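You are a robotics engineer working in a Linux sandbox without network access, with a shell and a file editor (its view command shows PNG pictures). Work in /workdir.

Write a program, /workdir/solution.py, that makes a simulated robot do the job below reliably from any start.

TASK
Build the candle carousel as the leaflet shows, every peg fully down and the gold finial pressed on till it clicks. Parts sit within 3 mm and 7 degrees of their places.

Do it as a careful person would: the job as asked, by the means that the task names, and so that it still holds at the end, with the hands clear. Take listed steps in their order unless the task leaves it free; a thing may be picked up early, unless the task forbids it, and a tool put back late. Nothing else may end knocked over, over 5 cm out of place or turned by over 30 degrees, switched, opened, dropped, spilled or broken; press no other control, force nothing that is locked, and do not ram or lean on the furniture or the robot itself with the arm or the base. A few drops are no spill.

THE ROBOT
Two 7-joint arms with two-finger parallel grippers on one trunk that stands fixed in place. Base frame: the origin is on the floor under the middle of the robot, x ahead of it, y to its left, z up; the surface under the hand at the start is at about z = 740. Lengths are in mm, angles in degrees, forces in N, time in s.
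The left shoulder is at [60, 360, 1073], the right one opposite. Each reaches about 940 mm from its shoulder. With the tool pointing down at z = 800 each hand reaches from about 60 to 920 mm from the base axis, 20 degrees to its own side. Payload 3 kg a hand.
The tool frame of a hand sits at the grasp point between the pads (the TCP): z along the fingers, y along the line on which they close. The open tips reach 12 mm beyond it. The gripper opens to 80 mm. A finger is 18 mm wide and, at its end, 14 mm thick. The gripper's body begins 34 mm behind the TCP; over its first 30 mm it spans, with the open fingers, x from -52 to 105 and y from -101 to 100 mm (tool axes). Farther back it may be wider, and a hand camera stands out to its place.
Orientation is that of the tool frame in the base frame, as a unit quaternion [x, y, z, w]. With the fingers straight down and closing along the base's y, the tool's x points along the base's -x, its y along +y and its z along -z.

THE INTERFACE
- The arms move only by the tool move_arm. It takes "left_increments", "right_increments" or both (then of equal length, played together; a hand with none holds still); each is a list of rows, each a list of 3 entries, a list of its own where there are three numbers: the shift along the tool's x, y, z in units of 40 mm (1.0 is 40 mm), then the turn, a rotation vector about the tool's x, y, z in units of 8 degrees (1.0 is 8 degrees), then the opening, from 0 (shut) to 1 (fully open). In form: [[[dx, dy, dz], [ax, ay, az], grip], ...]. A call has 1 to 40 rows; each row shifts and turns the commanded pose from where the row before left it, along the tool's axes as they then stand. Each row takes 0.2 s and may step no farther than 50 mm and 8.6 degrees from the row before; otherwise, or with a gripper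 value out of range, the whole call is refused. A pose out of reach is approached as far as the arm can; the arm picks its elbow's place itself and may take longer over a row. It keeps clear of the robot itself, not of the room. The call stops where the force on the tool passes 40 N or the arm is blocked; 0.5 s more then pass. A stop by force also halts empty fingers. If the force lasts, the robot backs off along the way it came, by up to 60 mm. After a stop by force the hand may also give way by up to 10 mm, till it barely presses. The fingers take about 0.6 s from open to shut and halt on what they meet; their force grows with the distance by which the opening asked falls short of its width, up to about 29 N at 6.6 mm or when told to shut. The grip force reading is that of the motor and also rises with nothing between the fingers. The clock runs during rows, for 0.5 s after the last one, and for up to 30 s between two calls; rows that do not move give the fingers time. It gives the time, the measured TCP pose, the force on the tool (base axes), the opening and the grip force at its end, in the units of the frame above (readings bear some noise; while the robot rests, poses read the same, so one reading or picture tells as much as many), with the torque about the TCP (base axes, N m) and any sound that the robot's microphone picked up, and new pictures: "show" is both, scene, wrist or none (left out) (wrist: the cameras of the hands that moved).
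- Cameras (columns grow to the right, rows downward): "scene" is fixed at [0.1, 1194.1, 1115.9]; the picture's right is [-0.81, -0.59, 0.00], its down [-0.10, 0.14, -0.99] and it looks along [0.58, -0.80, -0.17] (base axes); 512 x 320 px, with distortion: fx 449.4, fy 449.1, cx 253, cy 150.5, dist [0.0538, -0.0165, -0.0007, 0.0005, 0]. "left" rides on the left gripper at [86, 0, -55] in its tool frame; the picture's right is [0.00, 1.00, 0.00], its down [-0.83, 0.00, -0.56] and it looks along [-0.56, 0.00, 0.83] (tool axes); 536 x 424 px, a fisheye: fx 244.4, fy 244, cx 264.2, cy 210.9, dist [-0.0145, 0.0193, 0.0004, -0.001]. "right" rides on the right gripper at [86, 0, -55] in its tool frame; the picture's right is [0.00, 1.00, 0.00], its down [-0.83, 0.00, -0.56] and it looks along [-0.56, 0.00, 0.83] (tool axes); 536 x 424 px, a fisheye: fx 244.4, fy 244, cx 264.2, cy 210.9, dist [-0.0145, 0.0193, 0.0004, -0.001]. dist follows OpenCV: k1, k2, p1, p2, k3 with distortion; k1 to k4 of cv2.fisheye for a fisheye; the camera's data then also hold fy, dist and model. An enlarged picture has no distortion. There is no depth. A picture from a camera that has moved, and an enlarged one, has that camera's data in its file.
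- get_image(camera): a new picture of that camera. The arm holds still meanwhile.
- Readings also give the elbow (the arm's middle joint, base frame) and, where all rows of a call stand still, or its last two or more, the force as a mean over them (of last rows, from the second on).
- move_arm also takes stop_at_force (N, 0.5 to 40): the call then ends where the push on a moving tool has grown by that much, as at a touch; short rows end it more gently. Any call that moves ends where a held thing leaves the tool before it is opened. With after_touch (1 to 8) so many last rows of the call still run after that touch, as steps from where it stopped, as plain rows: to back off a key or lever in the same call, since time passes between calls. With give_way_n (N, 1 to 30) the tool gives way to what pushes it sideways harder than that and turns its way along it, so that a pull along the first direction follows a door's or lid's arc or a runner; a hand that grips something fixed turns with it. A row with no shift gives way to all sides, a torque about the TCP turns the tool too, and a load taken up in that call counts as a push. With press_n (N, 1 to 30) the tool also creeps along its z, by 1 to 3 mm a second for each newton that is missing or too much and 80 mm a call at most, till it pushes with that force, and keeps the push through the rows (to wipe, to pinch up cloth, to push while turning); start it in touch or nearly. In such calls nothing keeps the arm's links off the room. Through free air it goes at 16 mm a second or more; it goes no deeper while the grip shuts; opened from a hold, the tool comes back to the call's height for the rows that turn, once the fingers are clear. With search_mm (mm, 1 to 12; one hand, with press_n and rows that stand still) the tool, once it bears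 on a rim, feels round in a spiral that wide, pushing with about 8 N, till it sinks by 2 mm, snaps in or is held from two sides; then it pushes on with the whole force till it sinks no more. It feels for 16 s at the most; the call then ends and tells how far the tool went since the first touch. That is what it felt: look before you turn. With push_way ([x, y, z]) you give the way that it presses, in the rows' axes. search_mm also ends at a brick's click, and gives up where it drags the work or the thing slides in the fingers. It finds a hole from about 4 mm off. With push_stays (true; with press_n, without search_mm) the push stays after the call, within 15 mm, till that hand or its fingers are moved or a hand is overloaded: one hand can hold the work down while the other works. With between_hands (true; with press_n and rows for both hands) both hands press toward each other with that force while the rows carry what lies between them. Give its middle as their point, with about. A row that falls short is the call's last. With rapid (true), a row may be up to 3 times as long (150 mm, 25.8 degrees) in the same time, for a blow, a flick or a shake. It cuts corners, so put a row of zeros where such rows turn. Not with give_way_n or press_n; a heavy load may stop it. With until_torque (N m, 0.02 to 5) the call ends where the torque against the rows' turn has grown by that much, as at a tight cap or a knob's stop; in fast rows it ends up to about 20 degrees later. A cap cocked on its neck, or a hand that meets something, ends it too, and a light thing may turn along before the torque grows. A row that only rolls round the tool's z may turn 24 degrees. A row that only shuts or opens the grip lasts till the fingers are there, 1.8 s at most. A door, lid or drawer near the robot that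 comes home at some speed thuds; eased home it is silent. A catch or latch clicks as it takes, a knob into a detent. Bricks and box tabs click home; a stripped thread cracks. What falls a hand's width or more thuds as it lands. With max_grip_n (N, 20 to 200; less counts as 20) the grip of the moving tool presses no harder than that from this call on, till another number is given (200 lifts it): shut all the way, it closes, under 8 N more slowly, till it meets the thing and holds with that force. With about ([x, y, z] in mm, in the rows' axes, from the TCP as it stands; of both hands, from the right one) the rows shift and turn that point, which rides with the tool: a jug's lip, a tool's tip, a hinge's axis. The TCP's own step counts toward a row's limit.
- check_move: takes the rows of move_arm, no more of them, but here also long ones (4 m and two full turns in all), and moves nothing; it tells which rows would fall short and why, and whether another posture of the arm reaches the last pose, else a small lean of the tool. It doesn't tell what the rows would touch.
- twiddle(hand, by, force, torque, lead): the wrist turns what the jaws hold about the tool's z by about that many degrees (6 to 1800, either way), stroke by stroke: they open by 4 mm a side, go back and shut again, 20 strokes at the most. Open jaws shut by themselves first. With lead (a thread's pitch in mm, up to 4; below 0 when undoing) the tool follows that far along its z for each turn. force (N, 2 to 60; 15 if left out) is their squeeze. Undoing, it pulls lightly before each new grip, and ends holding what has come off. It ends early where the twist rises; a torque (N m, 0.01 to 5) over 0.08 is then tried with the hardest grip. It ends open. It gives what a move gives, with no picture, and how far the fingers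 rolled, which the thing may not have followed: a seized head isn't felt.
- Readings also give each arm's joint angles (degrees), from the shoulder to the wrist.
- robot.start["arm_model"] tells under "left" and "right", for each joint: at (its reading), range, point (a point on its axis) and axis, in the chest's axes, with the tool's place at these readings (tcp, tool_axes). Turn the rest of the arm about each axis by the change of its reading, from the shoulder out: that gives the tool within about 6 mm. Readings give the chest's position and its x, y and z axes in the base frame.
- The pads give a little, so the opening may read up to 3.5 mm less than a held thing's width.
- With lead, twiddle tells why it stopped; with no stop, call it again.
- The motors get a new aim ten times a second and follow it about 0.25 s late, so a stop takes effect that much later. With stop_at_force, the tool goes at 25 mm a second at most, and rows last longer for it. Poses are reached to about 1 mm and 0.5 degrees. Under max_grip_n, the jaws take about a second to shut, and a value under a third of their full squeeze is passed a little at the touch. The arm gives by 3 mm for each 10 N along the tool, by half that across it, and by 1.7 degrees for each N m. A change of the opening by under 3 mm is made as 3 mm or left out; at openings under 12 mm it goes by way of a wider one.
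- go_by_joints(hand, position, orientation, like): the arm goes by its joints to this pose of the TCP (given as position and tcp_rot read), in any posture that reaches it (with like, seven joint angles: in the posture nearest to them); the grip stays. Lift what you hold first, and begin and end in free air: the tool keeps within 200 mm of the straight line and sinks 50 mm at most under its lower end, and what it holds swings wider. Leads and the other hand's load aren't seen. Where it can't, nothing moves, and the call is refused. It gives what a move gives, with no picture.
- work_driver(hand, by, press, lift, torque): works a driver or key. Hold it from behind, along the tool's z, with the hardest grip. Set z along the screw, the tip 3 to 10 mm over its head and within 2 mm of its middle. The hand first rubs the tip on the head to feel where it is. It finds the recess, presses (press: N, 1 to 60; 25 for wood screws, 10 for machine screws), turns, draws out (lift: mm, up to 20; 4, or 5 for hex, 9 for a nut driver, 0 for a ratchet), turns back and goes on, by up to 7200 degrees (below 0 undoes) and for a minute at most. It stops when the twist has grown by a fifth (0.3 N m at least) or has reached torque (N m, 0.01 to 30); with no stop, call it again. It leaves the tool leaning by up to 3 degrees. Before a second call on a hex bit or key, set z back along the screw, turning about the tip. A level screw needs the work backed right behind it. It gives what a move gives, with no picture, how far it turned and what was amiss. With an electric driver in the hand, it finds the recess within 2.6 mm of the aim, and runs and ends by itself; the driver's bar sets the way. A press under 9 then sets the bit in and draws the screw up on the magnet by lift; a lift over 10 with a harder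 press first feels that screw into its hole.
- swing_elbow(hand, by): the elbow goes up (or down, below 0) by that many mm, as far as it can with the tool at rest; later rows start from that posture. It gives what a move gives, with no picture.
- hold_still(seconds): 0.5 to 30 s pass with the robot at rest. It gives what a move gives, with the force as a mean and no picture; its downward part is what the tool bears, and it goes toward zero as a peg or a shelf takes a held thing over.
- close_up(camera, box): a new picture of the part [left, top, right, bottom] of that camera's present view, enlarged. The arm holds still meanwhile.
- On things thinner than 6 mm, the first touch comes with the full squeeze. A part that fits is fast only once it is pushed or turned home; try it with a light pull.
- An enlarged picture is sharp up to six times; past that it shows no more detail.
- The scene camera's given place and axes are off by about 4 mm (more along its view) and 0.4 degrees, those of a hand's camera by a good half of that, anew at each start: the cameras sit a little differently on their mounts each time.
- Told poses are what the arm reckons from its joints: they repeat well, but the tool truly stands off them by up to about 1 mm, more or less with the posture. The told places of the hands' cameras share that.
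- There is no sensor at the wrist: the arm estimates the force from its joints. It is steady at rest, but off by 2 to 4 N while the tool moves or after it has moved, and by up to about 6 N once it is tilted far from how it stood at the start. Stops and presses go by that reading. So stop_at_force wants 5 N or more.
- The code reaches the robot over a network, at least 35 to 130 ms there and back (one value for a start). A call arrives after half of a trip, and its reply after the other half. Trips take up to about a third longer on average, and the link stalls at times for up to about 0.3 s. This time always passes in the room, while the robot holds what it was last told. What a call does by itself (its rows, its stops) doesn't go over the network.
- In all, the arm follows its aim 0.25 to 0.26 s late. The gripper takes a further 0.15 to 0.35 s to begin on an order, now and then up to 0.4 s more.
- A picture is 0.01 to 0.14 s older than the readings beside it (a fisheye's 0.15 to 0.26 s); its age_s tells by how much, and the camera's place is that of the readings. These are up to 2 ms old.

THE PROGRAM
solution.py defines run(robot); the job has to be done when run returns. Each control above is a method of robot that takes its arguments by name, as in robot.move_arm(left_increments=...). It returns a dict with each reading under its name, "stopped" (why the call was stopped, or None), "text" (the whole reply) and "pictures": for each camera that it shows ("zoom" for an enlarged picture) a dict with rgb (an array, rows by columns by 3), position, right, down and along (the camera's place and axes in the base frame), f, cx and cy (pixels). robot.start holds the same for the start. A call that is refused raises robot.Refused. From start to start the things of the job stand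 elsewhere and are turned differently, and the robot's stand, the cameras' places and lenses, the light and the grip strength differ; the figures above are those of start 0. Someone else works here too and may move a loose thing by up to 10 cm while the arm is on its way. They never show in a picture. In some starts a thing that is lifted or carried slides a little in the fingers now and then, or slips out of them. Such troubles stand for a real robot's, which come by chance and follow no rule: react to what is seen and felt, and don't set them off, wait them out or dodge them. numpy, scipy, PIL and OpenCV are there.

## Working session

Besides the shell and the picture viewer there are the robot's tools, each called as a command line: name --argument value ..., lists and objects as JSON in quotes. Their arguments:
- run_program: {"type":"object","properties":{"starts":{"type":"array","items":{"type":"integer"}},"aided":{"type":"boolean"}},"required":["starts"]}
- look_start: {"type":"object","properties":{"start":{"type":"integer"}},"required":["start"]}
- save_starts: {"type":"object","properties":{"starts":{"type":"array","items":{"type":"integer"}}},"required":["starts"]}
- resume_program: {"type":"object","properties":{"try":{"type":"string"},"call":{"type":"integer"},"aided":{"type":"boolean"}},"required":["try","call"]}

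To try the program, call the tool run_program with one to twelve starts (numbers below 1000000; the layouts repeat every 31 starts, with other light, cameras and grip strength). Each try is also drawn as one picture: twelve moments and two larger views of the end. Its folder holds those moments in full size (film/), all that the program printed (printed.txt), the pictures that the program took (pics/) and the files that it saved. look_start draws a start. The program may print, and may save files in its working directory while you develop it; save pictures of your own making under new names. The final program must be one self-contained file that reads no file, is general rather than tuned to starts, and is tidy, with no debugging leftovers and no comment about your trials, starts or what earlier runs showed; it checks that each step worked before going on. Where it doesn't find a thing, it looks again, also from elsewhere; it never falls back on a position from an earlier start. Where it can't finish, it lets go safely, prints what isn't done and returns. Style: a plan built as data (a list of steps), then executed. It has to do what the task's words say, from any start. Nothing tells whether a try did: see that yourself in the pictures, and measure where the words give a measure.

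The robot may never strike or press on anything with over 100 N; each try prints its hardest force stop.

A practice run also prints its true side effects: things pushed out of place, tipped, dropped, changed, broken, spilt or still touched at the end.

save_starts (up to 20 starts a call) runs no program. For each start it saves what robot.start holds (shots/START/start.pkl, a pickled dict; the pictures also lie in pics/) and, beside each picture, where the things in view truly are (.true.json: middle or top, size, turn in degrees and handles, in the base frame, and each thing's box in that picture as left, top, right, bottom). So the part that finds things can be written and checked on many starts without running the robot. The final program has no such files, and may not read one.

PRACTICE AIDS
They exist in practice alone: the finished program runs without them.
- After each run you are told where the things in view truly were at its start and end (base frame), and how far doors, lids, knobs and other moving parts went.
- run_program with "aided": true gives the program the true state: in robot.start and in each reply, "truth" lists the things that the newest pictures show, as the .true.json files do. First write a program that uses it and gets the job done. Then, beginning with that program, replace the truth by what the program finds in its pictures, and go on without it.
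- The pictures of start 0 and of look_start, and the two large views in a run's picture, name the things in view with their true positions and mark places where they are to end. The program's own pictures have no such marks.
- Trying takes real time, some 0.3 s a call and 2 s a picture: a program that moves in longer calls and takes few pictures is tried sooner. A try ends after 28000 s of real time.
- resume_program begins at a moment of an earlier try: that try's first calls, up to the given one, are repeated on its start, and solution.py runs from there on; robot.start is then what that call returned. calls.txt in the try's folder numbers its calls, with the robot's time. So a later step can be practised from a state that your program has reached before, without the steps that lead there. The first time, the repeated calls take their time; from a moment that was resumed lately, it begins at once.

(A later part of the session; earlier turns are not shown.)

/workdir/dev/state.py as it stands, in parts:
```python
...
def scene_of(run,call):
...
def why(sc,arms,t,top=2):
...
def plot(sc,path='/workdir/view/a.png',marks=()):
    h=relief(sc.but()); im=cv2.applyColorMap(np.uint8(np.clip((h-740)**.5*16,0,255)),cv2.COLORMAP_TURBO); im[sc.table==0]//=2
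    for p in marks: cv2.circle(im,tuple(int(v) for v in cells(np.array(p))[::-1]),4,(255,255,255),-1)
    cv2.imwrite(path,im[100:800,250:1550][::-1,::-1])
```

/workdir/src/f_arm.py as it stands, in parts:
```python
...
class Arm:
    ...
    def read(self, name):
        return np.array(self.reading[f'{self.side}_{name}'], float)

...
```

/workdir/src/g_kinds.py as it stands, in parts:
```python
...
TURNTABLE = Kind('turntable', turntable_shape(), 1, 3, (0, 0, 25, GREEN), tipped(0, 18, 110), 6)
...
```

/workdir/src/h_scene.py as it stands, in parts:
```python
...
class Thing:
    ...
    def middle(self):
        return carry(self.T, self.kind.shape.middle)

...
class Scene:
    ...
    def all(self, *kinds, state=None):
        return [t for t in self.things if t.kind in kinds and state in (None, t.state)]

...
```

```bash
cd /workdir; sed -n 1,270p src/l_build.py
```

```text
# ---------------------------------------------------------------- building

def plinth_move(scene, arms):
    """The slide that takes the plinth to where both arms reach all round it, clear of everything else."""
    (plinth,) = scene.all(PLINTH)
    free = cv2.distanceTransform(np.uint8(Room(scene.but(plinth)).maps[1] < TABLE + 1), cv2.DIST_L2, 5)
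    on_table = cv2.distanceTransform(scene.table, cv2.DIST_L2, 5)
    moves = np.mgrid[-170:41:5, -150:151:5, 0:1].reshape(3, -1).T
    track = plinth.T[:3, 3] + moves[:, None] * np.linspace(0, 1, 12)[:, None]
    ends = track[:, -1]
    stretch = np.max([norm((ends - arm.shoulder)[:, :2], axis=1) for arm in arms], 0) - 720
    cost = np.maximum(stretch, 0) + 0.1 * norm(moves, axis=1) + 0.3 * np.maximum(125 - free[cells(ends)], 0)
    for thing in scene.all(HUB, FINIAL, VANE):
        cost += 0.3 * np.maximum(150 + 35 * (not thing.racked) - cKDTree(thing.points[:, :2]).query(ends[:, :2])[0], 0)
    cost[(free[cells(track)].min(1) < min(102, free[cells(plinth.T[:3, 3])])) | (on_table[cells(ends)] < 97)] = np.inf
    cost[norm(moves, axis=1) == 0] -= 12
    return pose(at=moves[cost.argmin()] * np.isfinite(cost.min()))


def is_about(reading, width, leeway):
    """Whether the fingers' reading tells of a thing of that width between them."""
    return max(width - 3, 0.7) < reading < width + leeway


def is_in(step, T, seat):
    """Whether a part at T is in the seat, if not yet fully down."""
    off, fold = (T - seat)[:3, 3], step.kind.fold
    twist = abs(wrap(heading(T) - heading(seat), 360 / fold)) if fold and norm(step.seats[0, :2, 3]) else 0
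    return norm(off[:2]) < 4 and -4 < off[2] < min(step.depth, 12) - 3 and angle(T[:3, 2], UP) < 14 and twist < 12


# Where to try for a hole: along the camera's line of sight, which is the least sure, and across it.
PECKS = np.array([(0, 0), (-1.3, 0), (1.3, 0), (-2.6, 0), (2.6, 0), (0, 1.2), (0, -1.2), (-3.9, 0), (3.9, 0)])
# The ways in which a part may slide and pivot between the pads.
SLIPS = product(shift([-5, 0, 5]), shift(z=[-10, -5, 0, 5]), turn('y', np.arange(-70, 71, 10)))


class Workshop(Surveyor):
    """The two arms as they take the parts and set them in."""

    def __init__(self, robot):
        super().__init__(robot)
        self.wanted = SAME    # the seat that the part in the hand is meant for
        self.places = {}      # where each tray stood before it was slid

    # Sliding and turning

    def shove(self, thing, move, handle):
        """Slides or turns a thing where it stands, by a handle, and leaves it level."""
        scene, grips, ways = self.scene, grips_of(handle.kind), []
        tools = (handle.T @ likenesses(handle.kind))[None] @ grips['tool'][:, None]
        before, after, around = Room(scene.but(handle)), Room(scene.but(*scene.carried_by(thing))), Room(scene.but())
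        for arm in self.arms:
            cost = after.cost(arm, move @ tools, grips, before.cost(arm, tools, grips, grips['cost'][:, None], around))
            best = np.unravel_index(cost.argmin(), cost.shape)
            ways.append((cost[best], arm, grips[best[0]], tools[best]))
        cost, arm, grip, tool = min(ways, key=lambda way: way[0])
        if not np.isfinite(cost):
            raise Trouble(f'there is no way to take hold of the {handle.kind.name}')
        arm.opening, arm.trying, start = grip['opening'] + 2, tool, thing.T
        if (seen := scene.locate_base(thing, self.look(arm, raised(tool, 45), round_of(tool[:3, 3], 65)))) is None:
            self.scan(thing.middle, self.troubles)
            raise Trouble(f'the {thing.kind.name} is not where it was')
        tool, goal = seen @ inv(start) @ tool, thing.T @ inv(start) @ move @ start
        if not self.close_on(arm, tool, grip['width'], 3):
            raise Trouble(f'the fingers missed the {handle.kind.name}')
        start = arm.aim
        arm.go(*[goal @ inv(seen) @ start] * 3, pace=8)
        change = arm.aim @ inv(start) @ seen @ inv(thing.T)
        for other in scene.carried_by(thing):
            other.T = change @ other.T
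        arm.fingers(grip['opening'] + 2)
        arm.go(arm.aim @ shift(z=-APPROACH), *[raised(arm.aim @ shift(z=-APPROACH), 25)] * 4, pace=12)
        T = scene.locate_base(thing, [arm.zoom(round_of((change @ tool)[:3, 3], 65))])
        if T is None or np.greater(apart(thing.T, goal), (10, 2.5 if thing.kind in PARTS else 10)).any():
            raise Trouble(f'the {thing.kind.name} did not follow the hand')

    def draw_near(self):
        """Slides the plinth by a cup to a good place."""
        (plinth,), move = self.scene.all(PLINTH), plinth_move(self.scene, self.arms)
        if norm(move[:3, 3]) > 10:
            self.shove(plinth, move, plinth)

    def slide_back(self):
        """Slides the trays back to where they stood."""
        for tray, T in self.places.items():
            if apart(tray.T, T)[0] > 33:
                self.shove(tray, T @ inv(tray.T), tray)

    def look_over(self, base):
        """Two pictures of the whole carousel from above, and the pose of a base on it, as it leans."""
        arm = self.arms[self.troubles % 2]
        points = np.vstack([t.points[::20] for t in self.scene.carried_by(base.root)])
        arm.opening = 80
        views = self.look(arm, arm.station(base.root.T[:3, 3] + 130 * UP, 210), points)
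        if self.scene.locate_base(base.root, views) is None or (T := self.scene.locate_base(base, views)) is None:
            self.scan(base.middle, self.troubles)
            raise Trouble(f'the {base.kind.name} is not where it was')
        return views, T

    def true_up(self, kind):
        """Turns a base that spins freely to the heading that the leaflet shows, and levels it."""
        (base,) = self.scene.all(kind)
        lean = angle(self.look_over(base)[1][:3, 2], UP)
        off = wrap(heading(seats_of(self.scene, step_of(base))[0]) - heading(base.T), 360 / kind.fold)
        LOG.append((kind.name, off, SAME, f'heading lean {lean:.1f}'))  #DEV
        if abs(off) > 2 or lean > 1.2:
            self.shove(base, spin(off * UP, base.T[:3, 3]), (self.scene.all(FINIAL, state='built') or [base])[0])

    # Taking

    def fetch(self, step, things, aside=False):
        """Takes up one of the things after a close look, or slides their tray to that end; tells if there was a way."""
        scene, grasp, seen = self.scene, None, []
        for _ in range(8):
            planner, (tray,) = Planner(scene, self.arms, step), scene.all(RIGHT_TRAY)
            last, grasp = grasp, planner.choose(things, grasp, aside)
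            if grasp is None:
                if (move := planner.tray_move(tray, things)) is not None:
                    self.places.setdefault(tray, tray.T)
                    self.shove(tray, move, tray)
                    return True
                thing = next((t for t in things if seen.count(t) < 2), None)
                if thing is None:
                    break
                arm = self.arms[int(thing.middle[1] < 0)]
                arm.opening, hover = 80, arm.station(thing.middle, 190)
            else:
                arm, thing, self.wanted = grasp.arm, grasp.thing, grasp.seat
                same = last and last.thing is thing and last.arm is arm and apart(last.tool, grasp.tool)[1] < 35
                if same or seen.count(thing) > 1:
                    self.take(grasp)
                    return True
                arm.opening, hover = grasp.grip['opening'] + 10, raised(grasp.tool @ shift(z=-APPROACH), 25)
                arm.trying = grasp.tool
            seen.append(thing)
            if not scene.review(thing, self.look(arm, hover, round_of(thing.points[::20], 10))):
                thing.state = 'lost'
                scene.ghosts.append(thing)
                raise Trouble(f'a {step.kind.name} is not where it was')
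            for seat in free_seats(scene, step):
                if is_in(step, thing.T, seat):
                    self.finish(arm, step, thing, seat)
                    return True
        return False

    def close_on(self, arm, tool, width, leeway):
        """Brings the fingers in along their line and shuts them; tells whether they hold something that wide."""
        near, opening = tool @ shift(z=-APPROACH), arm.opening
        over = raised(near, max(arm.aim[2, 3] - near[2, 3], 0))
        self.travel(arm, over)
        arm.go(near, near, pace=24)
        any(arm.go(tool, tool, pace=3, stop_at_force=8) for _ in range(2))
        if apart(arm.told(), tool)[0] < 2.5:
            arm.fingers(0)
            if is_about(arm.width(), width, leeway):
                return True
            arm.fingers(opening)
        arm.go(near, over, pace=12)
        return False

    def take(self, grasp):
        arm, thing, hold = grasp.arm, grasp.thing, grasp.grip.copy()
        arm.opening, arm.trying = hold['opening'], grasp.tool
        if not self.close_on(arm, grasp.tool, hold['width'], hold['opening'] - hold['width'] - 5):
            raise Trouble(f'the fingers missed a {thing.kind.name}')
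        miss = shift(*(inv(grasp.tool) @ arm.told())[:3, 3] * (1, 0, 1))
        hold['tool'], hold['held'] = hold['tool'] @ miss, hold['held'] @ miss
        arm.load, arm.hold, arm.heard, thing.state = thing, hold, '', 'held'
        arm.go(raised(arm.aim, 16), pace=6)
        arm.go(*[raised(arm.aim, 30)] * 2, pace=24)
        self.check_grip(arm, arm.close_view(), doubt=thing.kind is VANE and hold['firm'] and not thing.racked)

    def check_grip(self, arm, view, solids=NOTHING, doubt=False):
        """Sees how the part sits in the fingers, and tells if it shows well; a grip that is amiss is no longer firm."""
        hold, shape = arm.hold, arm.load.kind.shape
        solids, view = place_planes(inv(view.tool), solids), view.within(view.tool)
        points = carry(inv(hold['held']), arm.load.kind.points[::9])
        if view.visible(points, solids).sum() < 0.55 * view.visible(points, NOTHING).sum():
            return False
        slack, wide = (0.2, 0.1, 0.3, 2, 2, 2), (1.5, 0.1, 3, 2, 8, 2) if hold['firm'] else (3, 0.5, 3, 10, 10, 10)

        def near(guess):
            return locate(shape, inv(guess), [view], solids, slack, wide, guess[:3, 3])
        guesses = [hold['held']] + [hold['tool']] * bool(apart(hold['held'], hold['tool'])[1] > 4)
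        score, T = max(map(near, guesses), key=lambda pair: pair[0])
        if doubt and (over := near(inv(T @ OVER)))[0] > score + 0.03:
            score, T = over
        if score < 0.42:
            again = near(max(hold['held'] @ SLIPS, key=lambda guess: rate(shape, inv(guess)[None], [view], 2, solids)[0]))
            score, T = again if again[0] > score + 0.06 + apart(again[1], T)[1] / 700 else (score, T)
        LOG.append((arm.load.kind.name, score, hold['held'] @ T, f'grip w{arm.width()}'))  #DEV
        if score > 0.2:
            hold['tool'] = hold['held'] = inv(T)
        hold['firm'] &= score > 0.2 and abs(arm.width() + 0.5 - hold['width']) < 2.2
        arm.load.T = arm.told() @ inv(hold['held'])
        return score > 0.3

    # Changing the grip

    def lay_down(self, arm, T):
        """Lets go of the part on the table."""
        if T is None:
            T = Planner(self.scene, self.arms, step_of(arm.load)).laying(arm, anyhow=True)
        if T is None:
            raise Trouble(f'there is no room to lay down a {arm.load.kind.name}')
        tool = arm.trying = T @ arm.hold['held']
        self.travel(arm, raised(tool, 15))
        arm.lower(tool[2, 3], 8, 4)
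        thing, arm.load = arm.load, None
        thing.state, thing.T, thing.layings, thing.offers = 'loose', T, thing.layings + 1, 0
        arm.failures.append(tool)
        arm.fingers(min(arm.hold['opening'] + 4, 80))
        arm.go(arm.aim @ shift(z=-APPROACH), pace=8)

    def see_load(self, arm, slips, solids=NOTHING, flips=()):
        """How well the other hand's camera shows the part that a hand holds, and the pose in which it shows."""
        kind, tool, held = arm.load.kind, arm.told(), arm.hold['held']
        guesses = tool @ inv(held @ slips)
        views = [self.other(arm).zoom(round_of(carry(guesses, kind.points[::40]), 5))]
        solids = np.concatenate([solids, place_planes(tool, hand_shape(round(arm.width())).solids)])
        best = max(guesses, key=lambda T: rate(kind.shape, T[None], views, 2, solids)[0])
        rated = [locate(kind.shape, T, views, solids, (1, 1, 1, 1.5, 1.5, 1.5), (2, 2, 2, 3, 3, 3))
                 for T in [tool @ inv(held), best] + [best @ flip for flip in flips]]
        score, T = rated[np.argmax([score - doubt for (score, _), doubt in zip(rated, (0, 0.01, 0.06))])]
        LOG.append((kind.name, score, inv(held) @ inv(T) @ tool, f'meeting {np.array([r[0] for r in rated])}'))  #DEV
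        return score, T

    def see_offer(self, giver, grip, slips):
        """Sees how the part is held out; gives the other hand's pose for a grip on it."""
        score, T = self.see_load(giver, slips, flips=[OVER] * (giver.load.kind is VANE))
        if score > 0.25:
            giver.hold['tool'] = giver.hold['held'] = inv(T) @ giver.told()
        taking = giver.told() @ inv(giver.hold['held']) @ grip['held']
        moved = np.greater(apart(taking, self.other(giver).trying), (15, 15)).any()
        if moved or elbow_room(giver.hold, grip['held'][None], grip['opening']) < 0.55:
            giver.hold['firm'] = False
            raise Trouble(f'the {giver.load.kind.name} has shifted in the fingers')
        return taking

    def hand_over(self, giver, meeting, grip):
        """Passes the part to the other hand."""
        taker, thing = self.other(giver), giver.load
        giver.trying, taker.trying = meeting, meeting @ inv(giver.hold['held']) @ grip['held']
        thing.offers, taker.opening = thing.offers + 1, grip['opening']
        self.travel(giver, meeting)
        self.fly(taker, taker.drawn_in(taker.trying @ shift(z=-130)))
        tool = self.see_offer(giver, grip, SLIPS)
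        try:
            taker.go(*[tool @ shift(z=-35)] * 3, pace=24)
            tool = self.see_offer(giver, grip, SAME[None])
            taker.go(*[tool @ shift(z=-APPROACH)] * 2)
            any(taker.go(tool, tool, pace=3, stop_at_force=8) for _ in range(2))
            if apart(taker.told(), tool)[0] < 2.5:
                taker.fingers(0)
            if not is_about(taker.width(), grip['width'], 3):
                taker.fingers(grip['opening'])
                raise Trouble(f'the {taker.side} hand did not get hold of the {thing.kind.name}')
            giver.load, taker.load, taker.hold, taker.heard = None, thing, grip.copy(), ''
            giver.fingers(giver.hold['opening'])
        finally:
            leaver = giver if taker.load else taker
            leaver.go(leaver.aim @ shift(z=-30), pace=10)
            leaver.go(leaver.drawn_in(leaver.aim @ shift(z=-100)))
        self.check_grip(taker, taker.close_view(), doubt=thing.kind is VANE and grip['firm'])

    # Setting in
```

```bash
cd /workdir; sed -n 270,510p src/l_build.py
```

```text
    def sight(self, arm, step, own, views, touching=False):
        """Where pictures of the part over its base show a seat (own is that seat in the base's axes)."""
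        scene, (base,), held = self.scene, self.scene.all(step.base), arm.hold['held'].copy()
        self.check_grip(arm, views[-1], solids_of(scene.but(), base.middle))
        if not arm.hold['firm'] or np.greater(apart(held, arm.hold['held']), (6, 8)).any():
            raise Trouble(f'the {step.kind.name} has shifted in the fingers')
        for view in views:
            view.hand = np.concatenate([view.hand, place_planes(view.tool @ inv(arm.hold['held']), step.kind.shape.solids)])
        if (T := scene.locate_base(base, views)) is None:
            self.scan(base.middle, self.troubles)
            raise Trouble(f'the {base.kind.name} is not where it was')
        mouth = carry(T @ own, step.mouth)
        gap, ray = (carry(arm.load.T, step.tip) - mouth)[2], unit(mouth - views[-1].eye)
        if touching and abs(gap) < 6:
            mouth += ray * gap * ray[2] / (ray[2] ** 2 + 0.09)
        seat = pose(at=mouth - step.mouth) @ turn('z', heading(T @ own))
        if touching: LOG.append((step.kind.name, gap, pose(at=mouth - carry(arm.load.T, step.tip)) @ pose(at=(0, 0, 0)), f'touch ray {unit(ray).round(2)}'))  #DEV
        tool = seat @ arm.hold['held']
        if np.greater(apart(tool, arm.trying), (4, 4)).any():
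            if np.isinf(Room(scene.but(), True).cost(arm, tool[None, None], arm.hold[None], 0)).any():
                raise Trouble(f'there is no room for the hand over the {base.kind.name}')
        return seat

    def has_tipped(self, arm, solids):
        """Whether the other hand's camera shows the part askew."""
        other = self.other(arm)
        self.fly(other, shift(y=-60 * other.sign) @ other.home @ turn('z', 60 * other.sign))
        score, T = self.see_load(arm, turn('y', np.arange(-40, 41, 5)), solids)
        return score > 0.2 and angle(T[:3, 2], UP) > 11

    def feel_in(self, arm, step, own):
        """Lowers the part gently into its seat; each time that it meets a rim, it looks how far it is off."""
        scene, (base,), kind = self.scene, self.scene.all(step.base), step.kind
        touch, tried = [], [np.zeros(3)]
        for peck in range(len(PECKS)):
            around = round_of(carry(base.T @ own, step.mouth), 28)
            if touch and peck % 3:
                seat = self.sight(arm, step, own, touch, touching=True)
                height = (arm.load.T - seat)[2, 3] + 5
            else:
                if peck:
                    arm.go(raised(arm.aim, 20), pace=12)
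                views = self.look(arm, raised(base.T @ own, step.depth + step.gap) @ arm.hold['held'], around)
                seat, height = self.sight(arm, step, own, views), step.depth + 8
            tool = seat @ arm.hold['held']
            way = unit(across((seat - tool @ MOUNT)[:3, 3], UP))
            starts = pose(at=PECKS @ [way, np.cross(UP, way)] + height * UP) @ tool
            start = starts[norm((starts[:, None, :3, 3] - tried)[..., :2], axis=2).min(1).clip(0, 0.6).argmax()]
            top = max(start[2, 3], arm.aim[2, 3])
            arm.go(*[raised(T, top - T[2, 3]) for T in (arm.aim, start, start)], start, start, pace=12)
            height = arm.lower(tool[2, 3] - 2, 5) - tool[2, 3]
            tried.append(arm.told()[:3, 3])
            LOG.append((kind.name, height, pose(at=(arm.told() - start)[:3, 3] * (1, 1, 0)), f'down {((start - tool)[:3, 3] @ way):.1f} {((start - tool)[:3, 3] @ np.cross(UP, way)):.1f} ' + arm.heard))  #DEV
            if kind is not VANE and height < min(step.depth, 12) - 4.5:
                return
            touch = [arm.close_view(around)]
            if kind is VANE:    # it tips in the fingers so easily that the hand may sink although the tenon does not
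                solids = solids_of(scene.but(), seat[:3, 3])
                if not self.check_grip(arm, touch[0], solids):
                    touch = []
                if angle(arm.load.T[:3, 2], UP) > 9 or (height < 5 and not touch and self.has_tipped(arm, solids)):
                    raise Trouble(f'the {kind.name} has tipped in the fingers')
                if height < 5:
                    return
        arm.load.misses += 1
        arm.hold['firm'] = arm.load.misses % 2
        raise Trouble(f'the {kind.name} did not go in')

    def look_at_seat(self, arm, thing, seat):
        """Sees how a part stands in its seat."""
        shape, solids = thing.kind.shape, solids_of(self.scene.but(thing), seat[:3, 3])
        views = [arm.zoom(round_of(thing.points[::20], 6))]
        score, thing.T = locate(shape, thing.T, views, solids, (0.7, 0.7, 2, 3, 3, 3), (1, 1, 4, 4, 4, 4), np.zeros(3))
        LOG.append((thing.kind.name, score, pose(at=(thing.T - seat)[:3, 3]) @ pose((thing.T @ inv(seat))[:3, :3]), 'seated'))  #DEV
        if score < 0.2 or not is_in(step_of(thing), thing.T, seat):
            raise Trouble(f'the {thing.kind.name} does not show in its seat')

    def press(self, arm, step, thing):
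        """Presses a part home with the end of a finger."""
        knob = carry(thing.T, step.knob)
        tools = pose(at=knob) @ product(tipped(0, -10, -20), round_about(24), DOWN, shift(0, 7, -12))
        cost = Room(self.scene.but(), True).cost(arm, raised(tools, 5)[None], np.zeros(1, GRIP), 0)[0]
        cost += apart(tools, arm.aim)[1] / 90 + angle(tools[:, :3, 2], -UP) / 5
        if not np.isfinite(cost.min()):
            raise Trouble(f'there is no room to press on the {step.kind.name}')
        tool = arm.trying = tools[cost.argmin()]
        arm.opening = 0
        self.travel(arm, raised(tool, 15))
        arm.go(*[raised(tool, 6)] * 2)
        force = 26 if step.clicks else 10
        height = arm.lower(tool[2, 3] - step.depth - force / 2, force) - tool[2, 3]
        LOG.append((step.kind.name, height, SAME, 'pressed ' + arm.heard))  #DEV
        arm.go(*[raised(tool, 25)] * 3, pace=12)

    def finish(self, arm, step, thing, seat):
        """Presses a part that is in its seat, till it has clicked or shows fully down."""
        for presses in range(3):
            high, lean = (thing.T - seat)[2, 3], angle(thing.T[:3, 2], UP)
            play = 3 * step.sag + presses
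            if 'snap' in arm.heard if step.clicks else high < 2.2 + 0.4 * play and lean < 5 + play:
                thing.state, thing.T, (thing.base,) = 'built', seat @ turn('y', step.sag), self.scene.all(step.base)
                return
            if presses < 2:
                self.press(arm, step, thing)
                if not step.clicks:
                    self.look_at_seat(arm, thing, seat)
        raise Trouble(f'the {step.kind.name} does not go fully down')

    def set_in(self, arm, step, seat):
        """Sets the part that is held into a seat, lets go and checks that it stays there."""
        thing, (base,), arm.trying = arm.load, self.scene.all(step.base), seat @ arm.hold['held']
        own = inv(base.T) @ seat
        try:
            self.feel_in(arm, step, own)
        except Trouble:
            arm.go(raised(arm.aim, 20), pace=5)
            raise
        seat = base.T @ own
        arm.load, thing.state, thing.T = None, 'loose', seat @ turn('y', step.sag)
        arm.fingers(min(arm.width() + 10, 80))
        arm.go(*[raised(arm.aim, 35)] * 4, pace=12)
        self.look_at_seat(arm, thing, seat)
        self.finish(arm, step, thing, seat)

    # The steps

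    def advance(self, step):
        """Does the next thing that a step needs."""
        scene, arm = self.scene, self.holder()
        if arm is None:
            if scene.all(step.kind, state='lost') or not scene.all(step.kind, state='loose'):
                self.look_for(step.kind)
            if not (things := scene.all(step.kind, state='loose')):
                self.troubles += 3    # a search of the whole table is not worth many more tries
                raise Trouble(f'a {step.kind.name} was not found')
            things = [t for t in things if norm((t.middle - scene.all(PLINTH)[0].middle)[:2]) < 100] or things
            if not self.fetch(step, things) and not any(self.fetch(step_of(t), [t], True) for t in scene.beside(things)):
                raise Trouble(f'there is no way to take a {step.kind.name}')
            return None
        if arm.load.kind is not step.kind:
            return self.put_away()
        planner = Planner(scene, self.arms, step)
        if (seat := planner.seat_for(arm, self.wanted)) is not None:
            return self.set_in(arm, step, seat)
        if step.kind is not VANE and not arm.load.layings % 2 and (T := planner.laying(arm, final=True)) is not None:
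            return self.lay_down(arm, T)
        if arm.load.offers < 4 and (way := planner.handover(arm)):
            return self.hand_over(arm, *way)
        return self.lay_down(arm, planner.laying(arm))

    def attempt(self, action, *arguments):
        """Does something; if it goes wrong, says so and has the arms avoid that pose. Tells whether it went well."""
        for arm in self.arms:
            arm.trying = None
        try:
            action(self, *arguments)
        except Trouble as trouble:
            print(f'{trouble}.')
            LOG.append((str(trouble), 0, SAME, 'TROUBLE'))  #DEV
            self.troubles += 1
            for arm in self.arms:
                arm.failures += [arm.trying] * (arm.trying is not None)
            return False
        return True

    def missing(self, step):
        return step.kind.count - len(self.scene.all(step.kind, state='built'))

    def build(self, step):
        """Works at a step of the leaflet till it is done or has gone wrong too often."""
        limit = self.troubles + 8 + step.kind.count
        for _ in range(12 + 8 * step.kind.count):
            if self.missing(step) and self.troubles < limit:
                self.attempt(Workshop.advance, step)
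        if self.missing(step):
            raise Trouble(f'{self.missing(step)} x {step.kind.name} could not be set in')

    def inspect(self):
        """Looks the carousel over; a part that does not show in its seat is looked at closely and set in anew."""
        scene, (hub,) = self.scene, self.scene.all(HUB)
        views, leaning = self.look_over(hub)
        for thing in scene.all(CANDLE, FINIAL, VANE, state='built'):
            solids, slack = solids_of(scene.but(thing), thing.middle), (1, 1, 1, 2, 2, 2)
            seat = leaning @ inv(hub.T) @ thing.T if thing.base is hub else thing.T
            score, T = locate(thing.kind.shape, seat, views, solids, slack, slack, np.zeros(3))
            shown = views[-1].visible(thing.points[::9], solids).mean()
            LOG.append((thing.kind.name, score, inv(seat) @ T, f'inspect {shown:.2f}'))  #DEV
            if shown > 0.6 and (score < 0.17 or (thing.kind is VANE and not is_in(step_of(thing), T, seat))):
                thing.state, thing.base = 'loose', None
        for step in STEPS:
            self.build(step)

    def put_away(self):
        """Lays down what a hand still holds."""
        if arm := self.holder():
            self.lay_down(arm, Planner(self.scene, self.arms, step_of(arm.load)).laying(arm))

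    def withdraw(self):
        for arm in self.arms:
            self.park(arm)


# ---------------------------------------------------------------- the plan

@dataclass
class Task:
    words: str
    action: object
    arguments: tuple = ()
    tries: int = 3
    basic: bool = False      # what follows builds on it
    tidying: bool = False    # it is done even if the building has had to stop


def make_plan():
    plan = [Task('find the parts', Workshop.survey, tries=1, basic=True),
            Task('bring the plinth within reach', Workshop.draw_near)]
    for step in STEPS:
        plan.append(Task(f'set in {step.kind.count} x {step.kind.name}', Workshop.build, (step,), tries=1, basic=True))
        if step.base is TURNTABLE:
            plan.append(Task('turn the snowmen toward the candles', Workshop.true_up, (TURNTABLE,)))
    return plan + [Task('look the carousel over', Workshop.inspect),
                   Task('turn the vanes as the leaflet shows', Workshop.true_up, (HUB,)),
                   Task('lay down what is still held', Workshop.put_away, tidying=True),
                   Task('slide the trays back', Workshop.slide_back, tidying=True),
                   Task('take the hands away', Workshop.withdraw, tidying=True)]


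def run(robot):
    work, undone = Workshop(robot), []
    for task in make_plan():
        skipped = any(earlier.basic for earlier in undone) and not task.tidying
        if skipped or not any(work.attempt(task.action, *task.arguments) for _ in range(task.tries)):
            undone.append(task)
    print('Not done: ' + '; '.join(task.words for task in undone) + '.' if undone else 'The carousel is built.')
```

```bash
cd /workdir; cat src/h_scene.py; ls runs/029_start128 | head -30
```

```text
# ---------------------------------------------------------------- what is where

CORNER, CELLS = np.array([250, -900]), np.array([1000, 1800])


@dataclass(eq=False)
class Thing:
    kind: Kind
    T: np.ndarray
    state: str = 'loose'    # or 'held', 'built' or 'lost'
    base: 'Thing' = None    # what it has been set into
    layings: int = 0        # how often it has been laid down for a new grip
    offers: int = 0         # how often it has been held out to the other hand since then
    misses: int = 0         # how often it did not go in

    @property
    def middle(self):
        return carry(self.T, self.kind.shape.middle)

    @property
    def points(self):
        return carry(self.T, self.kind.points)

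    @property
    def root(self):
        return self.base.root if self.base else self

    def rests_on(self, other):
        return self is other or (self.base is not None and self.base.rests_on(other))

    @property
    def racked(self):
        return self.kind is VANE and self.T[2, 2] > 0.99

    def lies_on(self, tray):
        return tray.kind in TRAYS and self.kind in PARTS and (np.abs(carry(inv(tray.T), self.middle)) < (150, 130, 99)).all()


def beyond(tray, points):
    """Those of the points that are not over a tray."""
    return points[(np.abs(carry(inv(tray.T), points))[..., :2] > (153, 133)).any(-1)]


def joined(things, T):
    """The things as one shape, in the axes of T."""
    shape = Shape()
    for thing in things:
        shape.include(thing.kind.shape, inv(T) @ thing.T)
    return shape


def cells(points):
    """The points' places in a map of the table, one cell to the millimetre."""
    return tuple(np.moveaxis(np.clip(points[..., :2] - CORNER, 0, CELLS - 1).astype(int), -1, 0))


def disc(radius):
    return cv2.getStructuringElement(cv2.MORPH_ELLIPSE, (2 * int(radius) + 1,) * 2)


def relief(things):
    """The map of the height of whatever is uppermost."""
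    heights = np.full(CELLS, TABLE, np.float32)
    for thing in things:
        points = thing.points
        np.maximum.at(heights, cells(points), points[:, 2])
    return cv2.morphologyEx(heights, cv2.MORPH_CLOSE, np.ones((7, 7), np.uint8))


def solids_of(things, near, within=120):
    close = [t for t in things if norm((t.middle - near)[:2]) < t.kind.radius + within]
    return np.concatenate([NOTHING] + [place_planes(t.T, t.kind.shape.solids) for t in close])


def surfaced(kind, T, eye, others):
    """The pose, brought toward the eye if it is sunk into the table or a tray."""
    points, floor = carry(T, kind.points), TABLE + 3 * Thing(kind, T).racked
    for tray in others:
        if tray.kind in TRAYS and kind not in FITTINGS:
            floor = floor + 8 * (np.abs(carry(inv(tray.T), points)[:, :2]) < (146, 126)).all(1)
    way = eye - points.mean(0)
    return pose(at=way / max(way[2], 0.5 * norm(way)) * max(0, (floor - 1 - points[:, 2]).max())) @ T


def refine(kind, T, views, others, spread, slack):
    """How well the pictures bear out the best pose near T, and that pose."""
    solids = solids_of(others, carry(T, kind.shape.middle))
    T = polish(kind.shape, T, views, spread * 0.7 ** np.arange(1 + np.log(0.75 / spread) // np.log(0.7)), slack, solids)
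    T = fit(kind.shape, T, views, (1.0, 0.6), np.array(slack) / 3, solids)
    shown = max(view.visible(carry(T, kind.points[::9]), solids).mean() for view in views)
    return rate(kind.shape, T[None], views, 0.8, solids, 300)[0] * min(1, shown / 0.6) * (1 - 0.2 * (T[2, 2] < -0.4)), T


def distinct(kind, poses, count):
    """The first so many of the poses that differ from each other."""
    chosen, marks = [], kind.points[::len(kind.points) // 8] * ((1, 1, 1) if kind.fold else (0, 0, 1))
    for T in poses:
        if all(norm(carry(T, marks) - carry(other, marks), axis=1).mean() > 2 * kind.pitch for other in chosen):
            chosen.append(T)
        if len(chosen) == count:
            break
    return chosen


class Scene:
    """The table and the things that have been found on it."""

    def __init__(self):
        self.things, self.table = [], np.ones(CELLS, np.uint8)
        self.ghosts = []    # finds that a closer look did not bear out

    def all(self, *kinds, state=None):
        return [t for t in self.things if t.kind in kinds and state in (None, t.state)]

    def but(self, *things):
        return [t for t in self.things if t not in things and t.state in ('loose', 'built')]

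    def carried_by(self, thing):
        """The thing and all that goes with it when it is slid."""
        return [t for t in self.but() if t.rests_on(thing) or t.lies_on(thing)]

    def beside(self, things):
        """The other loose parts that may be in the way of a hand at the things, the nearest first."""
        tree = cKDTree(np.vstack([t.points[:, :2] for t in things]))
        gaps = {t: tree.query(t.points[:, :2])[0].min() for t in self.all(*PARTS, state='loose') if t not in things}
        return sorted((t for t in gaps if gaps[t] < 80), key=gaps.get)

    def front(self):
        return min(t.points[:, 0].min() for t in self.all(*TRAYS))

    def move(self, thing, T):
        """Gives a thing a new pose; what is built on it goes along."""
        change = T @ inv(thing.T)
        for other in self.things:
            if other.rests_on(thing):
                other.T = change @ other.T

    def forget(self, things):
        self.things = [t for t in self.things if t not in things]

    def find_table(self, views):
        """Marks the table's top: the outline round its blue."""
        points = np.dstack([*(np.indices(CELLS // 2) * 2 + CORNER[:, None, None] + 1), np.full(CELLS // 2, TABLE)])
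        blue = sum(view.look_up(view.paint, BLUE, points) * view.holds(view.project(points)) for view in views)
        blue = cv2.morphologyEx(cv2.morphologyEx(np.uint8(blue > 0.6), cv2.MORPH_OPEN, disc(4)), cv2.MORPH_CLOSE, disc(20))
        _, labels, stats, _ = cv2.connectedComponentsWithStats(blue)
        large = np.uint8((stats[labels, 4] > 0.2 * stats[1:, 4].max()) & (labels > 0))
        self.table = cv2.fillConvexPoly(self.table * 0, 2 * cv2.convexHull(cv2.findNonZero(large)), 1)

    def guesses(self, kind, views, things):
        """The resting poses of a kind that the pictures bear out best."""
        spots = np.mgrid[0:CELLS[0]:kind.pitch, 0:CELLS[1]:kind.pitch].reshape(2, -1).T + CORNER
        spots = spots[cv2.dilate(self.table, disc(8))[cells(spots)] > 0]
        floor = relief([t for t in things if (t.kind in FITTINGS or t.base) and kind not in FITTINGS])[cells(spots)]
        spots = np.column_stack([spots, floor])[floor < TABLE + 40]
        likely = np.zeros(len(spots), bool)
        for height in np.unique(carry(kind.resting, kind.key[:3])[:, 2].round()):
            keys = spots + height * UP
            for view in views:
                paint = view.look_up(view.paint, kind.key[3], keys + prism(ring(8, 5), 0, 0)[:5, None]).max(0)
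                keep = view.holds(view.project(keys)) & (paint > 0.5) & ~likely
                for thing in things:
                    keep[keep] = ~hidden(keys[keep] + 6 * UP, view.eye, place_planes(thing.T, thing.kind.shape.solids))
                likely |= keep
        spots, found = spots[likely], []
        block = np.unique(spots[:, :2] // (40 * kind.pitch), axis=0, return_inverse=True)[1]
        for i in np.unique(block):
            group = spots[block == i]
            group = group[np.argsort(norm(group - group.mean(0), axis=1))]
            for rest in kind.resting:
                poses = pose(at=group) @ rest
                score = rate(kind.shape, poses, views, 0.6 * kind.pitch, count=60) * (1 - 0.2 * (rest[2, 2] < -0.4))
                found.append((score.max(), poses[score.argmax()].copy()))
        return [T for _, T in sorted(found, key=lambda pair: -pair[0])]

    def is_taken(self, kind, T):
        """Whether the pose is off the table, runs into something or is that of a thing that is known already."""
        others = [t for t in self.but() if (t.kind in FITTINGS) == (kind in FITTINGS) or t.kind is LEAFLET]
        solids, points = solids_of(others, carry(T, kind.shape.middle), kind.radius), carry(T, kind.shape.skin[::7, :3])
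        gap = depths(solids, points).min(0, initial=99)
        twins = [t for t in others + self.ghosts if t.kind is kind and norm(t.middle - points.mean(0)) < 40]
        return ((gap < 2).mean() > 0.3 or (gap < -3).mean() > 0.04 or self.table[cells(points)].mean() < 0.45
                or any((cKDTree(t.points[:, :2]).query(points[:, :2])[0] < 3).mean() > 0.7 for t in twins))

    def accept(self, kind, poses, views, spread, slack, least):
        """Refines the poses and keeps the best as things."""
        rated = [refine(kind, T, views, self.but(), spread, slack) for T in poses]
        for score, T in sorted(rated, key=lambda pair: -pair[0]):
            T = surfaced(kind, T, np.mean([view.eye for view in views], 0), self.but())
            if not self.is_taken(kind, T): LOG.append((kind.name, score, T, len(self.all(kind)) < kind.count and score > least))  #DEV
            if score > least and len(self.all(kind)) < kind.count and not self.is_taken(kind, T):
                self.things.append(Thing(kind, T))

    def correct(self, thing, poses, views, least=0.2):
        """Moves a tray or the plinth to the best fit near some poses; tells whether the pictures bear that out."""
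        score, T = max((refine(thing.kind, T, views, self.but(thing), 3, FLAT) for T in poses), key=lambda pair: pair[0])
        LOG.append((thing.kind.name, score, T, 'correct'))  #DEV
        if score > least:
            likes = T @ round_about(thing.kind.fold)
            self.move(thing, likes[apart(likes, thing.T)[1].argmin()])
        return score > least

    def follow(self, thing, views):
        """Checks that a tray or the plinth is still in its place, and finds it again if it is not."""
        if not self.correct(thing, [thing.T], views, 0.3):
            others = [t for t in self.but() if not t.rests_on(thing)]
            self.correct(thing, distinct(thing.kind, self.guesses(thing.kind, views, others)[:400], 12), views, 0.3)

    def locate_base(self, base, views):
        """Corrects the pose of a base, with the help of what is built on it; gives it as it leans, or None if it is gone."""
        group, spins = [t for t in self.but() if t.rests_on(base)], base.kind in PARTS
        whole = base.kind is HUB and len(self.all(VANE, state='built')) == VANE.count
        firm, lean = [t for t in group if whole or t.kind is not VANE], 1.5 if spins else 0.2
        for again in (spins, False):
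            shape, solids = joined(firm, base.T), solids_of(self.but(*firm), base.middle)
            score, T = locate(shape, base.T, views, solids, (2, 2, 0.7, lean, lean, 3), (5, 5, 0.7, lean, lean, 8))
            if not again:
                break
            shape, solids = joined(group, base.T), solids_of(self.but(*group), base.middle)
            half = 180 if len(group) > 1 and len(views) > 1 else 180 // base.kind.fold
            turns = np.arange(-half, half, 5)
            scores = [rate(shape, P[None], views, 1.2, solids, 1500)[0] for P in T @ turn('z', turns)]
            best = turns[np.argmax(scores * (1 - np.abs(turns) / 1500))]
            LOG.append((base.kind.name, best, shift(*100 * np.array([max(scores), scores[half // 5], np.median(scores)])), 'sweep'))  #DEV
            if abs(best) <= 5:
                break
            self.move(base, base.T @ turn('z', wrap(heading(T) - heading(base.T)) + best))
        LOG.append((base.kind.name, score, pose(at=(T - base.T)[:3, 3]) @ pose((T @ inv(base.T))[:3, :3]), 'base'))  #DEV
        if score < 0.17:
            return None
        if spins:
            self.move(base.root, pose(at=(T - base.T)[:3, 3] * (1, 1, 0)) @ base.root.T)
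        self.move(base, pose(at=T[:3, 3]) @ turn('z', heading(T)))
        return T

    def review(self, thing, views):
        """Corrects a thing's pose from close pictures; tells whether it is there."""
        kind, others = thing.kind, self.but(thing)
        score, thing.T = refine(kind, thing.T, views, others, 2, FREE)
        LOG.append((kind.name, score, thing.T, 'review'))  #DEV
        if score < 0.45 or (kind is VANE and not thing.racked):
            guesses = [T for T in self.guesses(kind, views, others) if norm(carry(T, kind.shape.middle) - thing.middle) < 30]
            rated = [refine(kind, T, views, others, kind.pitch, FREE) for T in distinct(kind, guesses, 10)]
            score, thing.T = max(rated + [(score, thing.T)], key=lambda pair: pair[0])
            LOG.append((kind.name, score, thing.T, 'again'))  #DEV
        solids, poses, rated = solids_of(others, thing.middle), [thing.T], []
        if kind is VANE:
            poses.append(refine(kind, thing.T @ OVER, views, others, 1.5, FREE)[1])
        for T in [fit(kind.shape, T, views, (1, 0.6, 0.4, 0.3), FREE, solids) for T in poses]:
            lifted = surfaced(kind, T, views[-1].eye, others)
            rated.append((rate(kind.shape, T[None], views, 0.5, solids, 600)[0] - 0.01 * apart(T, lifted)[0], lifted))
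        thing.T = max(rated, key=lambda pair: pair[0])[1]
        if len(rated) > 1 and not thing.racked: LOG.append((kind.name, rated[1][0] - rated[0][0], thing.T, 'over?'))  #DEV
        return score > 0.38

    def search(self, kind, views, least=None):
        """Adds the things of a kind that are still missing and that the pictures show; tells if all are known."""
        if len(self.all(kind)) == kind.count:
            return True
        tray, holders, enough = HOLDERS.get(kind, (None, (), 0))
        self.accept(kind, [t.T @ holder for t in self.all(tray) for holder in holders], views, 1.5, FLAT, enough)
        missing = kind.count - len(self.all(kind))
        if missing:
            guesses = (T for T in self.guesses(kind, views, self.but())[:400] if not self.is_taken(kind, T))
            self.accept(kind, distinct(kind, guesses, 8 + 8 * missing), views, kind.pitch, kind.slack, least or kind.least)
        return len(self.all(kind)) == kind.count
LOG=[]  #DEV
calls.txt
cp107.pkl
cp115.pkl
cp123.pkl
cp131.pkl
cp46.pkl
cp61.pkl
cp68.pkl
cp82.pkl
cp91.pkl
cp99.pkl
end.pkl
film
film.png
log.txt
pics
printed.txt
solution.py
start.pkl
v101.pkl
v103.pkl
v105.pkl
v107.pkl
v109.pkl
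v111.pkl
v113.pkl
v115.pkl
v117.pkl
v119.pkl
v121.pkl
```

View /workdir/runs/029_start128/film.png

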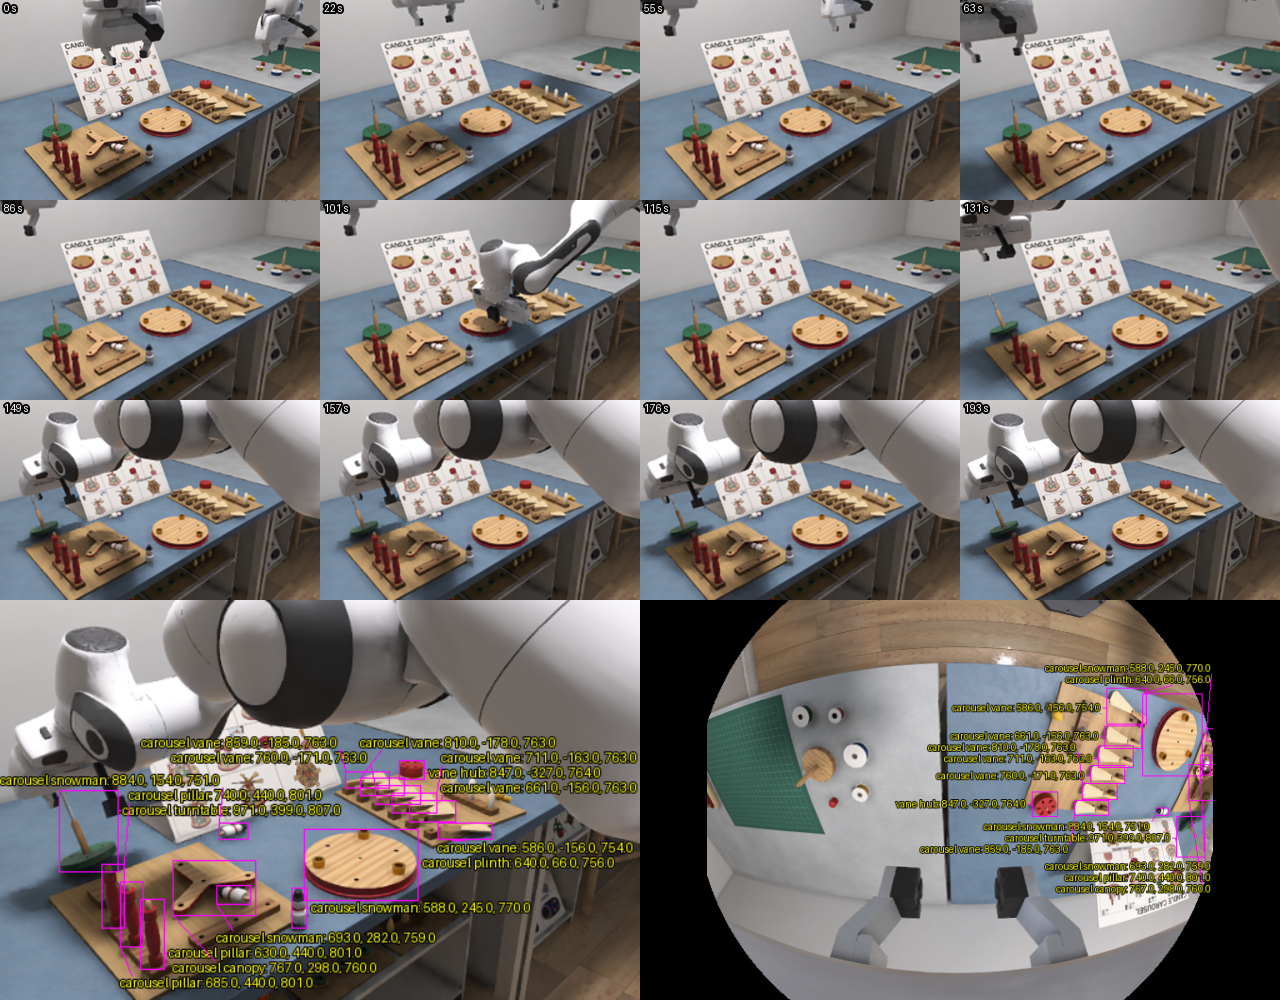

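```bash
cd /workdir; cat > /tmp/t128.py <<'E'
exec(open('/workdir/dev/state.py').read())
sc,arms=scene_of('029_start128',91)
t=sc.all(TURNTABLE)[0]
why(sc,arms,t,4)
print(arms[0].shoulder, t.T)
for th in sc.things: print(th.kind.name, th.middle.round())
print('table far edge', np.flatnonzero(sc.table[:, 390+900]).max()+250)
plot(sc)
E
python /tmp/t128.py; cat dev/lay.txt | head -40
```

```text
turntable [959.75 393.91 766.51] low 739.0 z [0.28 0.11 0.95] x [ 0.91 -0.33 -0.23]
 fine 244 closed,open,body,approach,arm [244 244 203 192] 0 fingers&body 203 all 0
     [ 98.09  96.84  90.69 102.86] inf [ -0.37   1.37 123.41] [-0.77  0.32 -0.55] 6 [-52.  15. -41.] [1046.  378.  835.]
     [ 97.68  96.31  90.52 102.89] inf [ -0.37   1.37 123.41] [-0.23 -0.78 -0.58] 6 [-20. -98. -34.] [1085.  437.  835.]
     [98.49 97.34 89.95 98.41] inf [  0.     1.41 123.41] [-0.41 -0.74 -0.53] 6 [-52. -17. -44.] [1021.  463.  834.]
     [99.06 98.06 87.49 96.15] inf [  1.41   0.   123.41] [-0.85  0.16 -0.51] 6 [-52.  15. -41.] [1050.  395.  831.]
[  59.86  360.02 1073.1 ] [[  0.91   0.29   0.28 951.82]
 [ -0.33   0.94   0.11 390.69]
 [ -0.23  -0.2    0.95 739.62]
 [  0.     0.     0.     1.  ]]
leaflet [993.  37. 872.]
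left tray [740. 355. 745.]
right tray [ 723. -223.  745.]
plinth [640.  65. 749.]
hub [ 847. -327.  759.]
finial [ 623. -344.  755.]
candle [ 653. -276.  776.]
candle [ 703. -284.  776.]
candle [ 604. -269.  776.]
vane [ 809. -182.  764.]
vane [ 710. -167.  765.]
vane [ 760. -174.  764.]
vane [ 660. -159.  765.]
vane [ 859. -189.  764.]
vane [ 586. -161.  756.]
pillar [740. 440. 800.]
pillar [630. 440. 800.]
canopy [750. 298. 760.]
snowman [588. 245. 773.]
snowman [884. 151. 751.]
turntable [960. 394. 767.]
pillar [685. 440. 801.]
snowman [696. 282. 758.]
table far edge 1248
== start 0 [528.2, 239.8, 1013.3] [525.9, -153.1, 1023.4] [1.0000e-01 1.1941e+03 1.1159e+03]
   canopy [142, 127, 8] (767,348,760 y-90 t0)
   hub [55, 55, 33] (878,-264,764 y133 t0)
   pillar [17, 17, 104] (630,490,801 y-90 t0) (685,490,801 y-90 t0) (740,490,801 y-90 t0)
   plinth [190, 190, 33] (740,99,756 y-93 t0)
   snowman [23, 23, 60] (610,325,778 y141 t0) (587,283,770 y3 t0) (886,341,778 y-94 t0)
   turntable [89, 89, 140] (892,527,818 y158 t0)
   vane [110, 33, 28] (609,-180,763 y-82 t3) (658,-173,763 y-82 t3) (708,-166,763 y-82 t3) (742,-350,751 y-23 t23) (807,-152,763 y-82 t3) (857,-145,763 y-82 t3)
== start 1 [490.6, 223.5, 1007.7] [365.2, -648.7, 1011.6] [-239.4 1946.1 1723.6]
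   canopy [142, 127, 8] (772,217,760 y-92 t0)
   hub [55, 55, 33] (824,-396,764 y34 t0)
   pillar [17, 17, 104] (640,364,801 y-92 t0) (695,362,801 y-92 t0) (750,360,801 y-92 t0)
   plinth [190, 190, 33] (683,-17,756 y162 t0)
   snowman [23, 23, 60] (885,437,770 y137 t0) (583,293,753 y-87 t101) (700,471,751 y170 t94)
   turntable [89, 89, 140] (839,332,819 y-92 t0)
   vane [110, 33, 28] (580,-220,746 y-110 t33) (668,-252,763 y-92 t3) (718,-254,763 y-92 t3) (768,-256,763 y-92 t3) (818,-258,763 y-92 t3) (868,-259,763 y-92 t3)
== start 2 [518.3, 295.0, 986.4] [535.5, -178.6, 1085.0] [ 580.5 1067.1 1083.3]
   canopy [142, 127, 8] (767,398,760 y-90 t0)
   hub [55, 55, 33] (859,-253,764 y-114 t0)
   pillar [17, 17, 104] (630,540,801 y-90 t0) (685,540,801 y-90 t0) (740,540,801 y-90 t0)
   plinth [190, 190, 33] (761,140,756 y-179 t0)
   snowman [23, 23, 60] (588,552,770 y-170 t0) (704,402,762 y-100 t76) (628,327,778 y151 t0)
   turntable [89, 89, 140] (920,492,807 y-88 t18)
   vane [110, 33, 28] (594,-74,763 y-91 t3) (644,-75,763 y-91 t3) (644,-249,758 y-22 t80) (717,-33,750 y-97 t25) (794,-77,763 y-91 t3) (844,-78,763 y-91 t3)
== start 3 [513.5, 346.9, 1025.9] [562.5, -137.7, 1028.0] [ 160.7 -607.4 1079. ]
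   canopy [142, 127, 8] (767,398,760 y-90 t0)
   hub [55, 55, 33] (828,-250,764 y20 t0)
   pillar [17, 17, 104] (630,540,801 y-90 t0) (685,540,801 y-90 t0) (740,540,801 y-90 t0)
   plinth [190, 190, 33] (764,139,756 y-85 t0)
   snowman [23, 23, 60] (589,441,770 y3 t0) (585,572,770 y-47 t0) (863,344,778 y-64 t0)
   turntable [89, 89, 140] (821,549,818 y-113 t0)
   vane [110, 33, 28] (620,-99,763 y-90 t3) (670,-99,763 y-90 t3) (720,-99,763 y-90 t3) (770,-99,763 y-90 t3) (820,-99,763 y-90 t3) (870,-99,763 y-90 t3)
== start 4 [646.4, 243.5, 1040.3] [495.6, -169.5, 1083.2] [ 345.4 -782.9 1163.6]
   canopy [142, 127, 8] (767,298,760 y-90 t0)
   hub [55, 55, 33] (847,-327,764 y158 t0)
   pillar [17, 17, 104] (630,440,801 y-90 t0) (685,440,801 y-90 t0) (740,440,801 y-90 t0)
   plinth [190, 190, 33] (724,52,756 y-81 t0)
   snowman [23, 23, 60] (588,245,770 y23 t0) (884,154,751 y0 t94) (693,282,759 y90 t94)
   turntable [89, 89, 140] (903,371,810 y-109 t0)
   vane [110, 33, 28] (586,-156,754 y-110 t27) (661,-156,763 y-98 t4) (711,-163,763 y-98 t3) (760,-171,763 y-98 t3) (810,-178,763 y-98 t3) (859,-185,763 y-98 t3)
```

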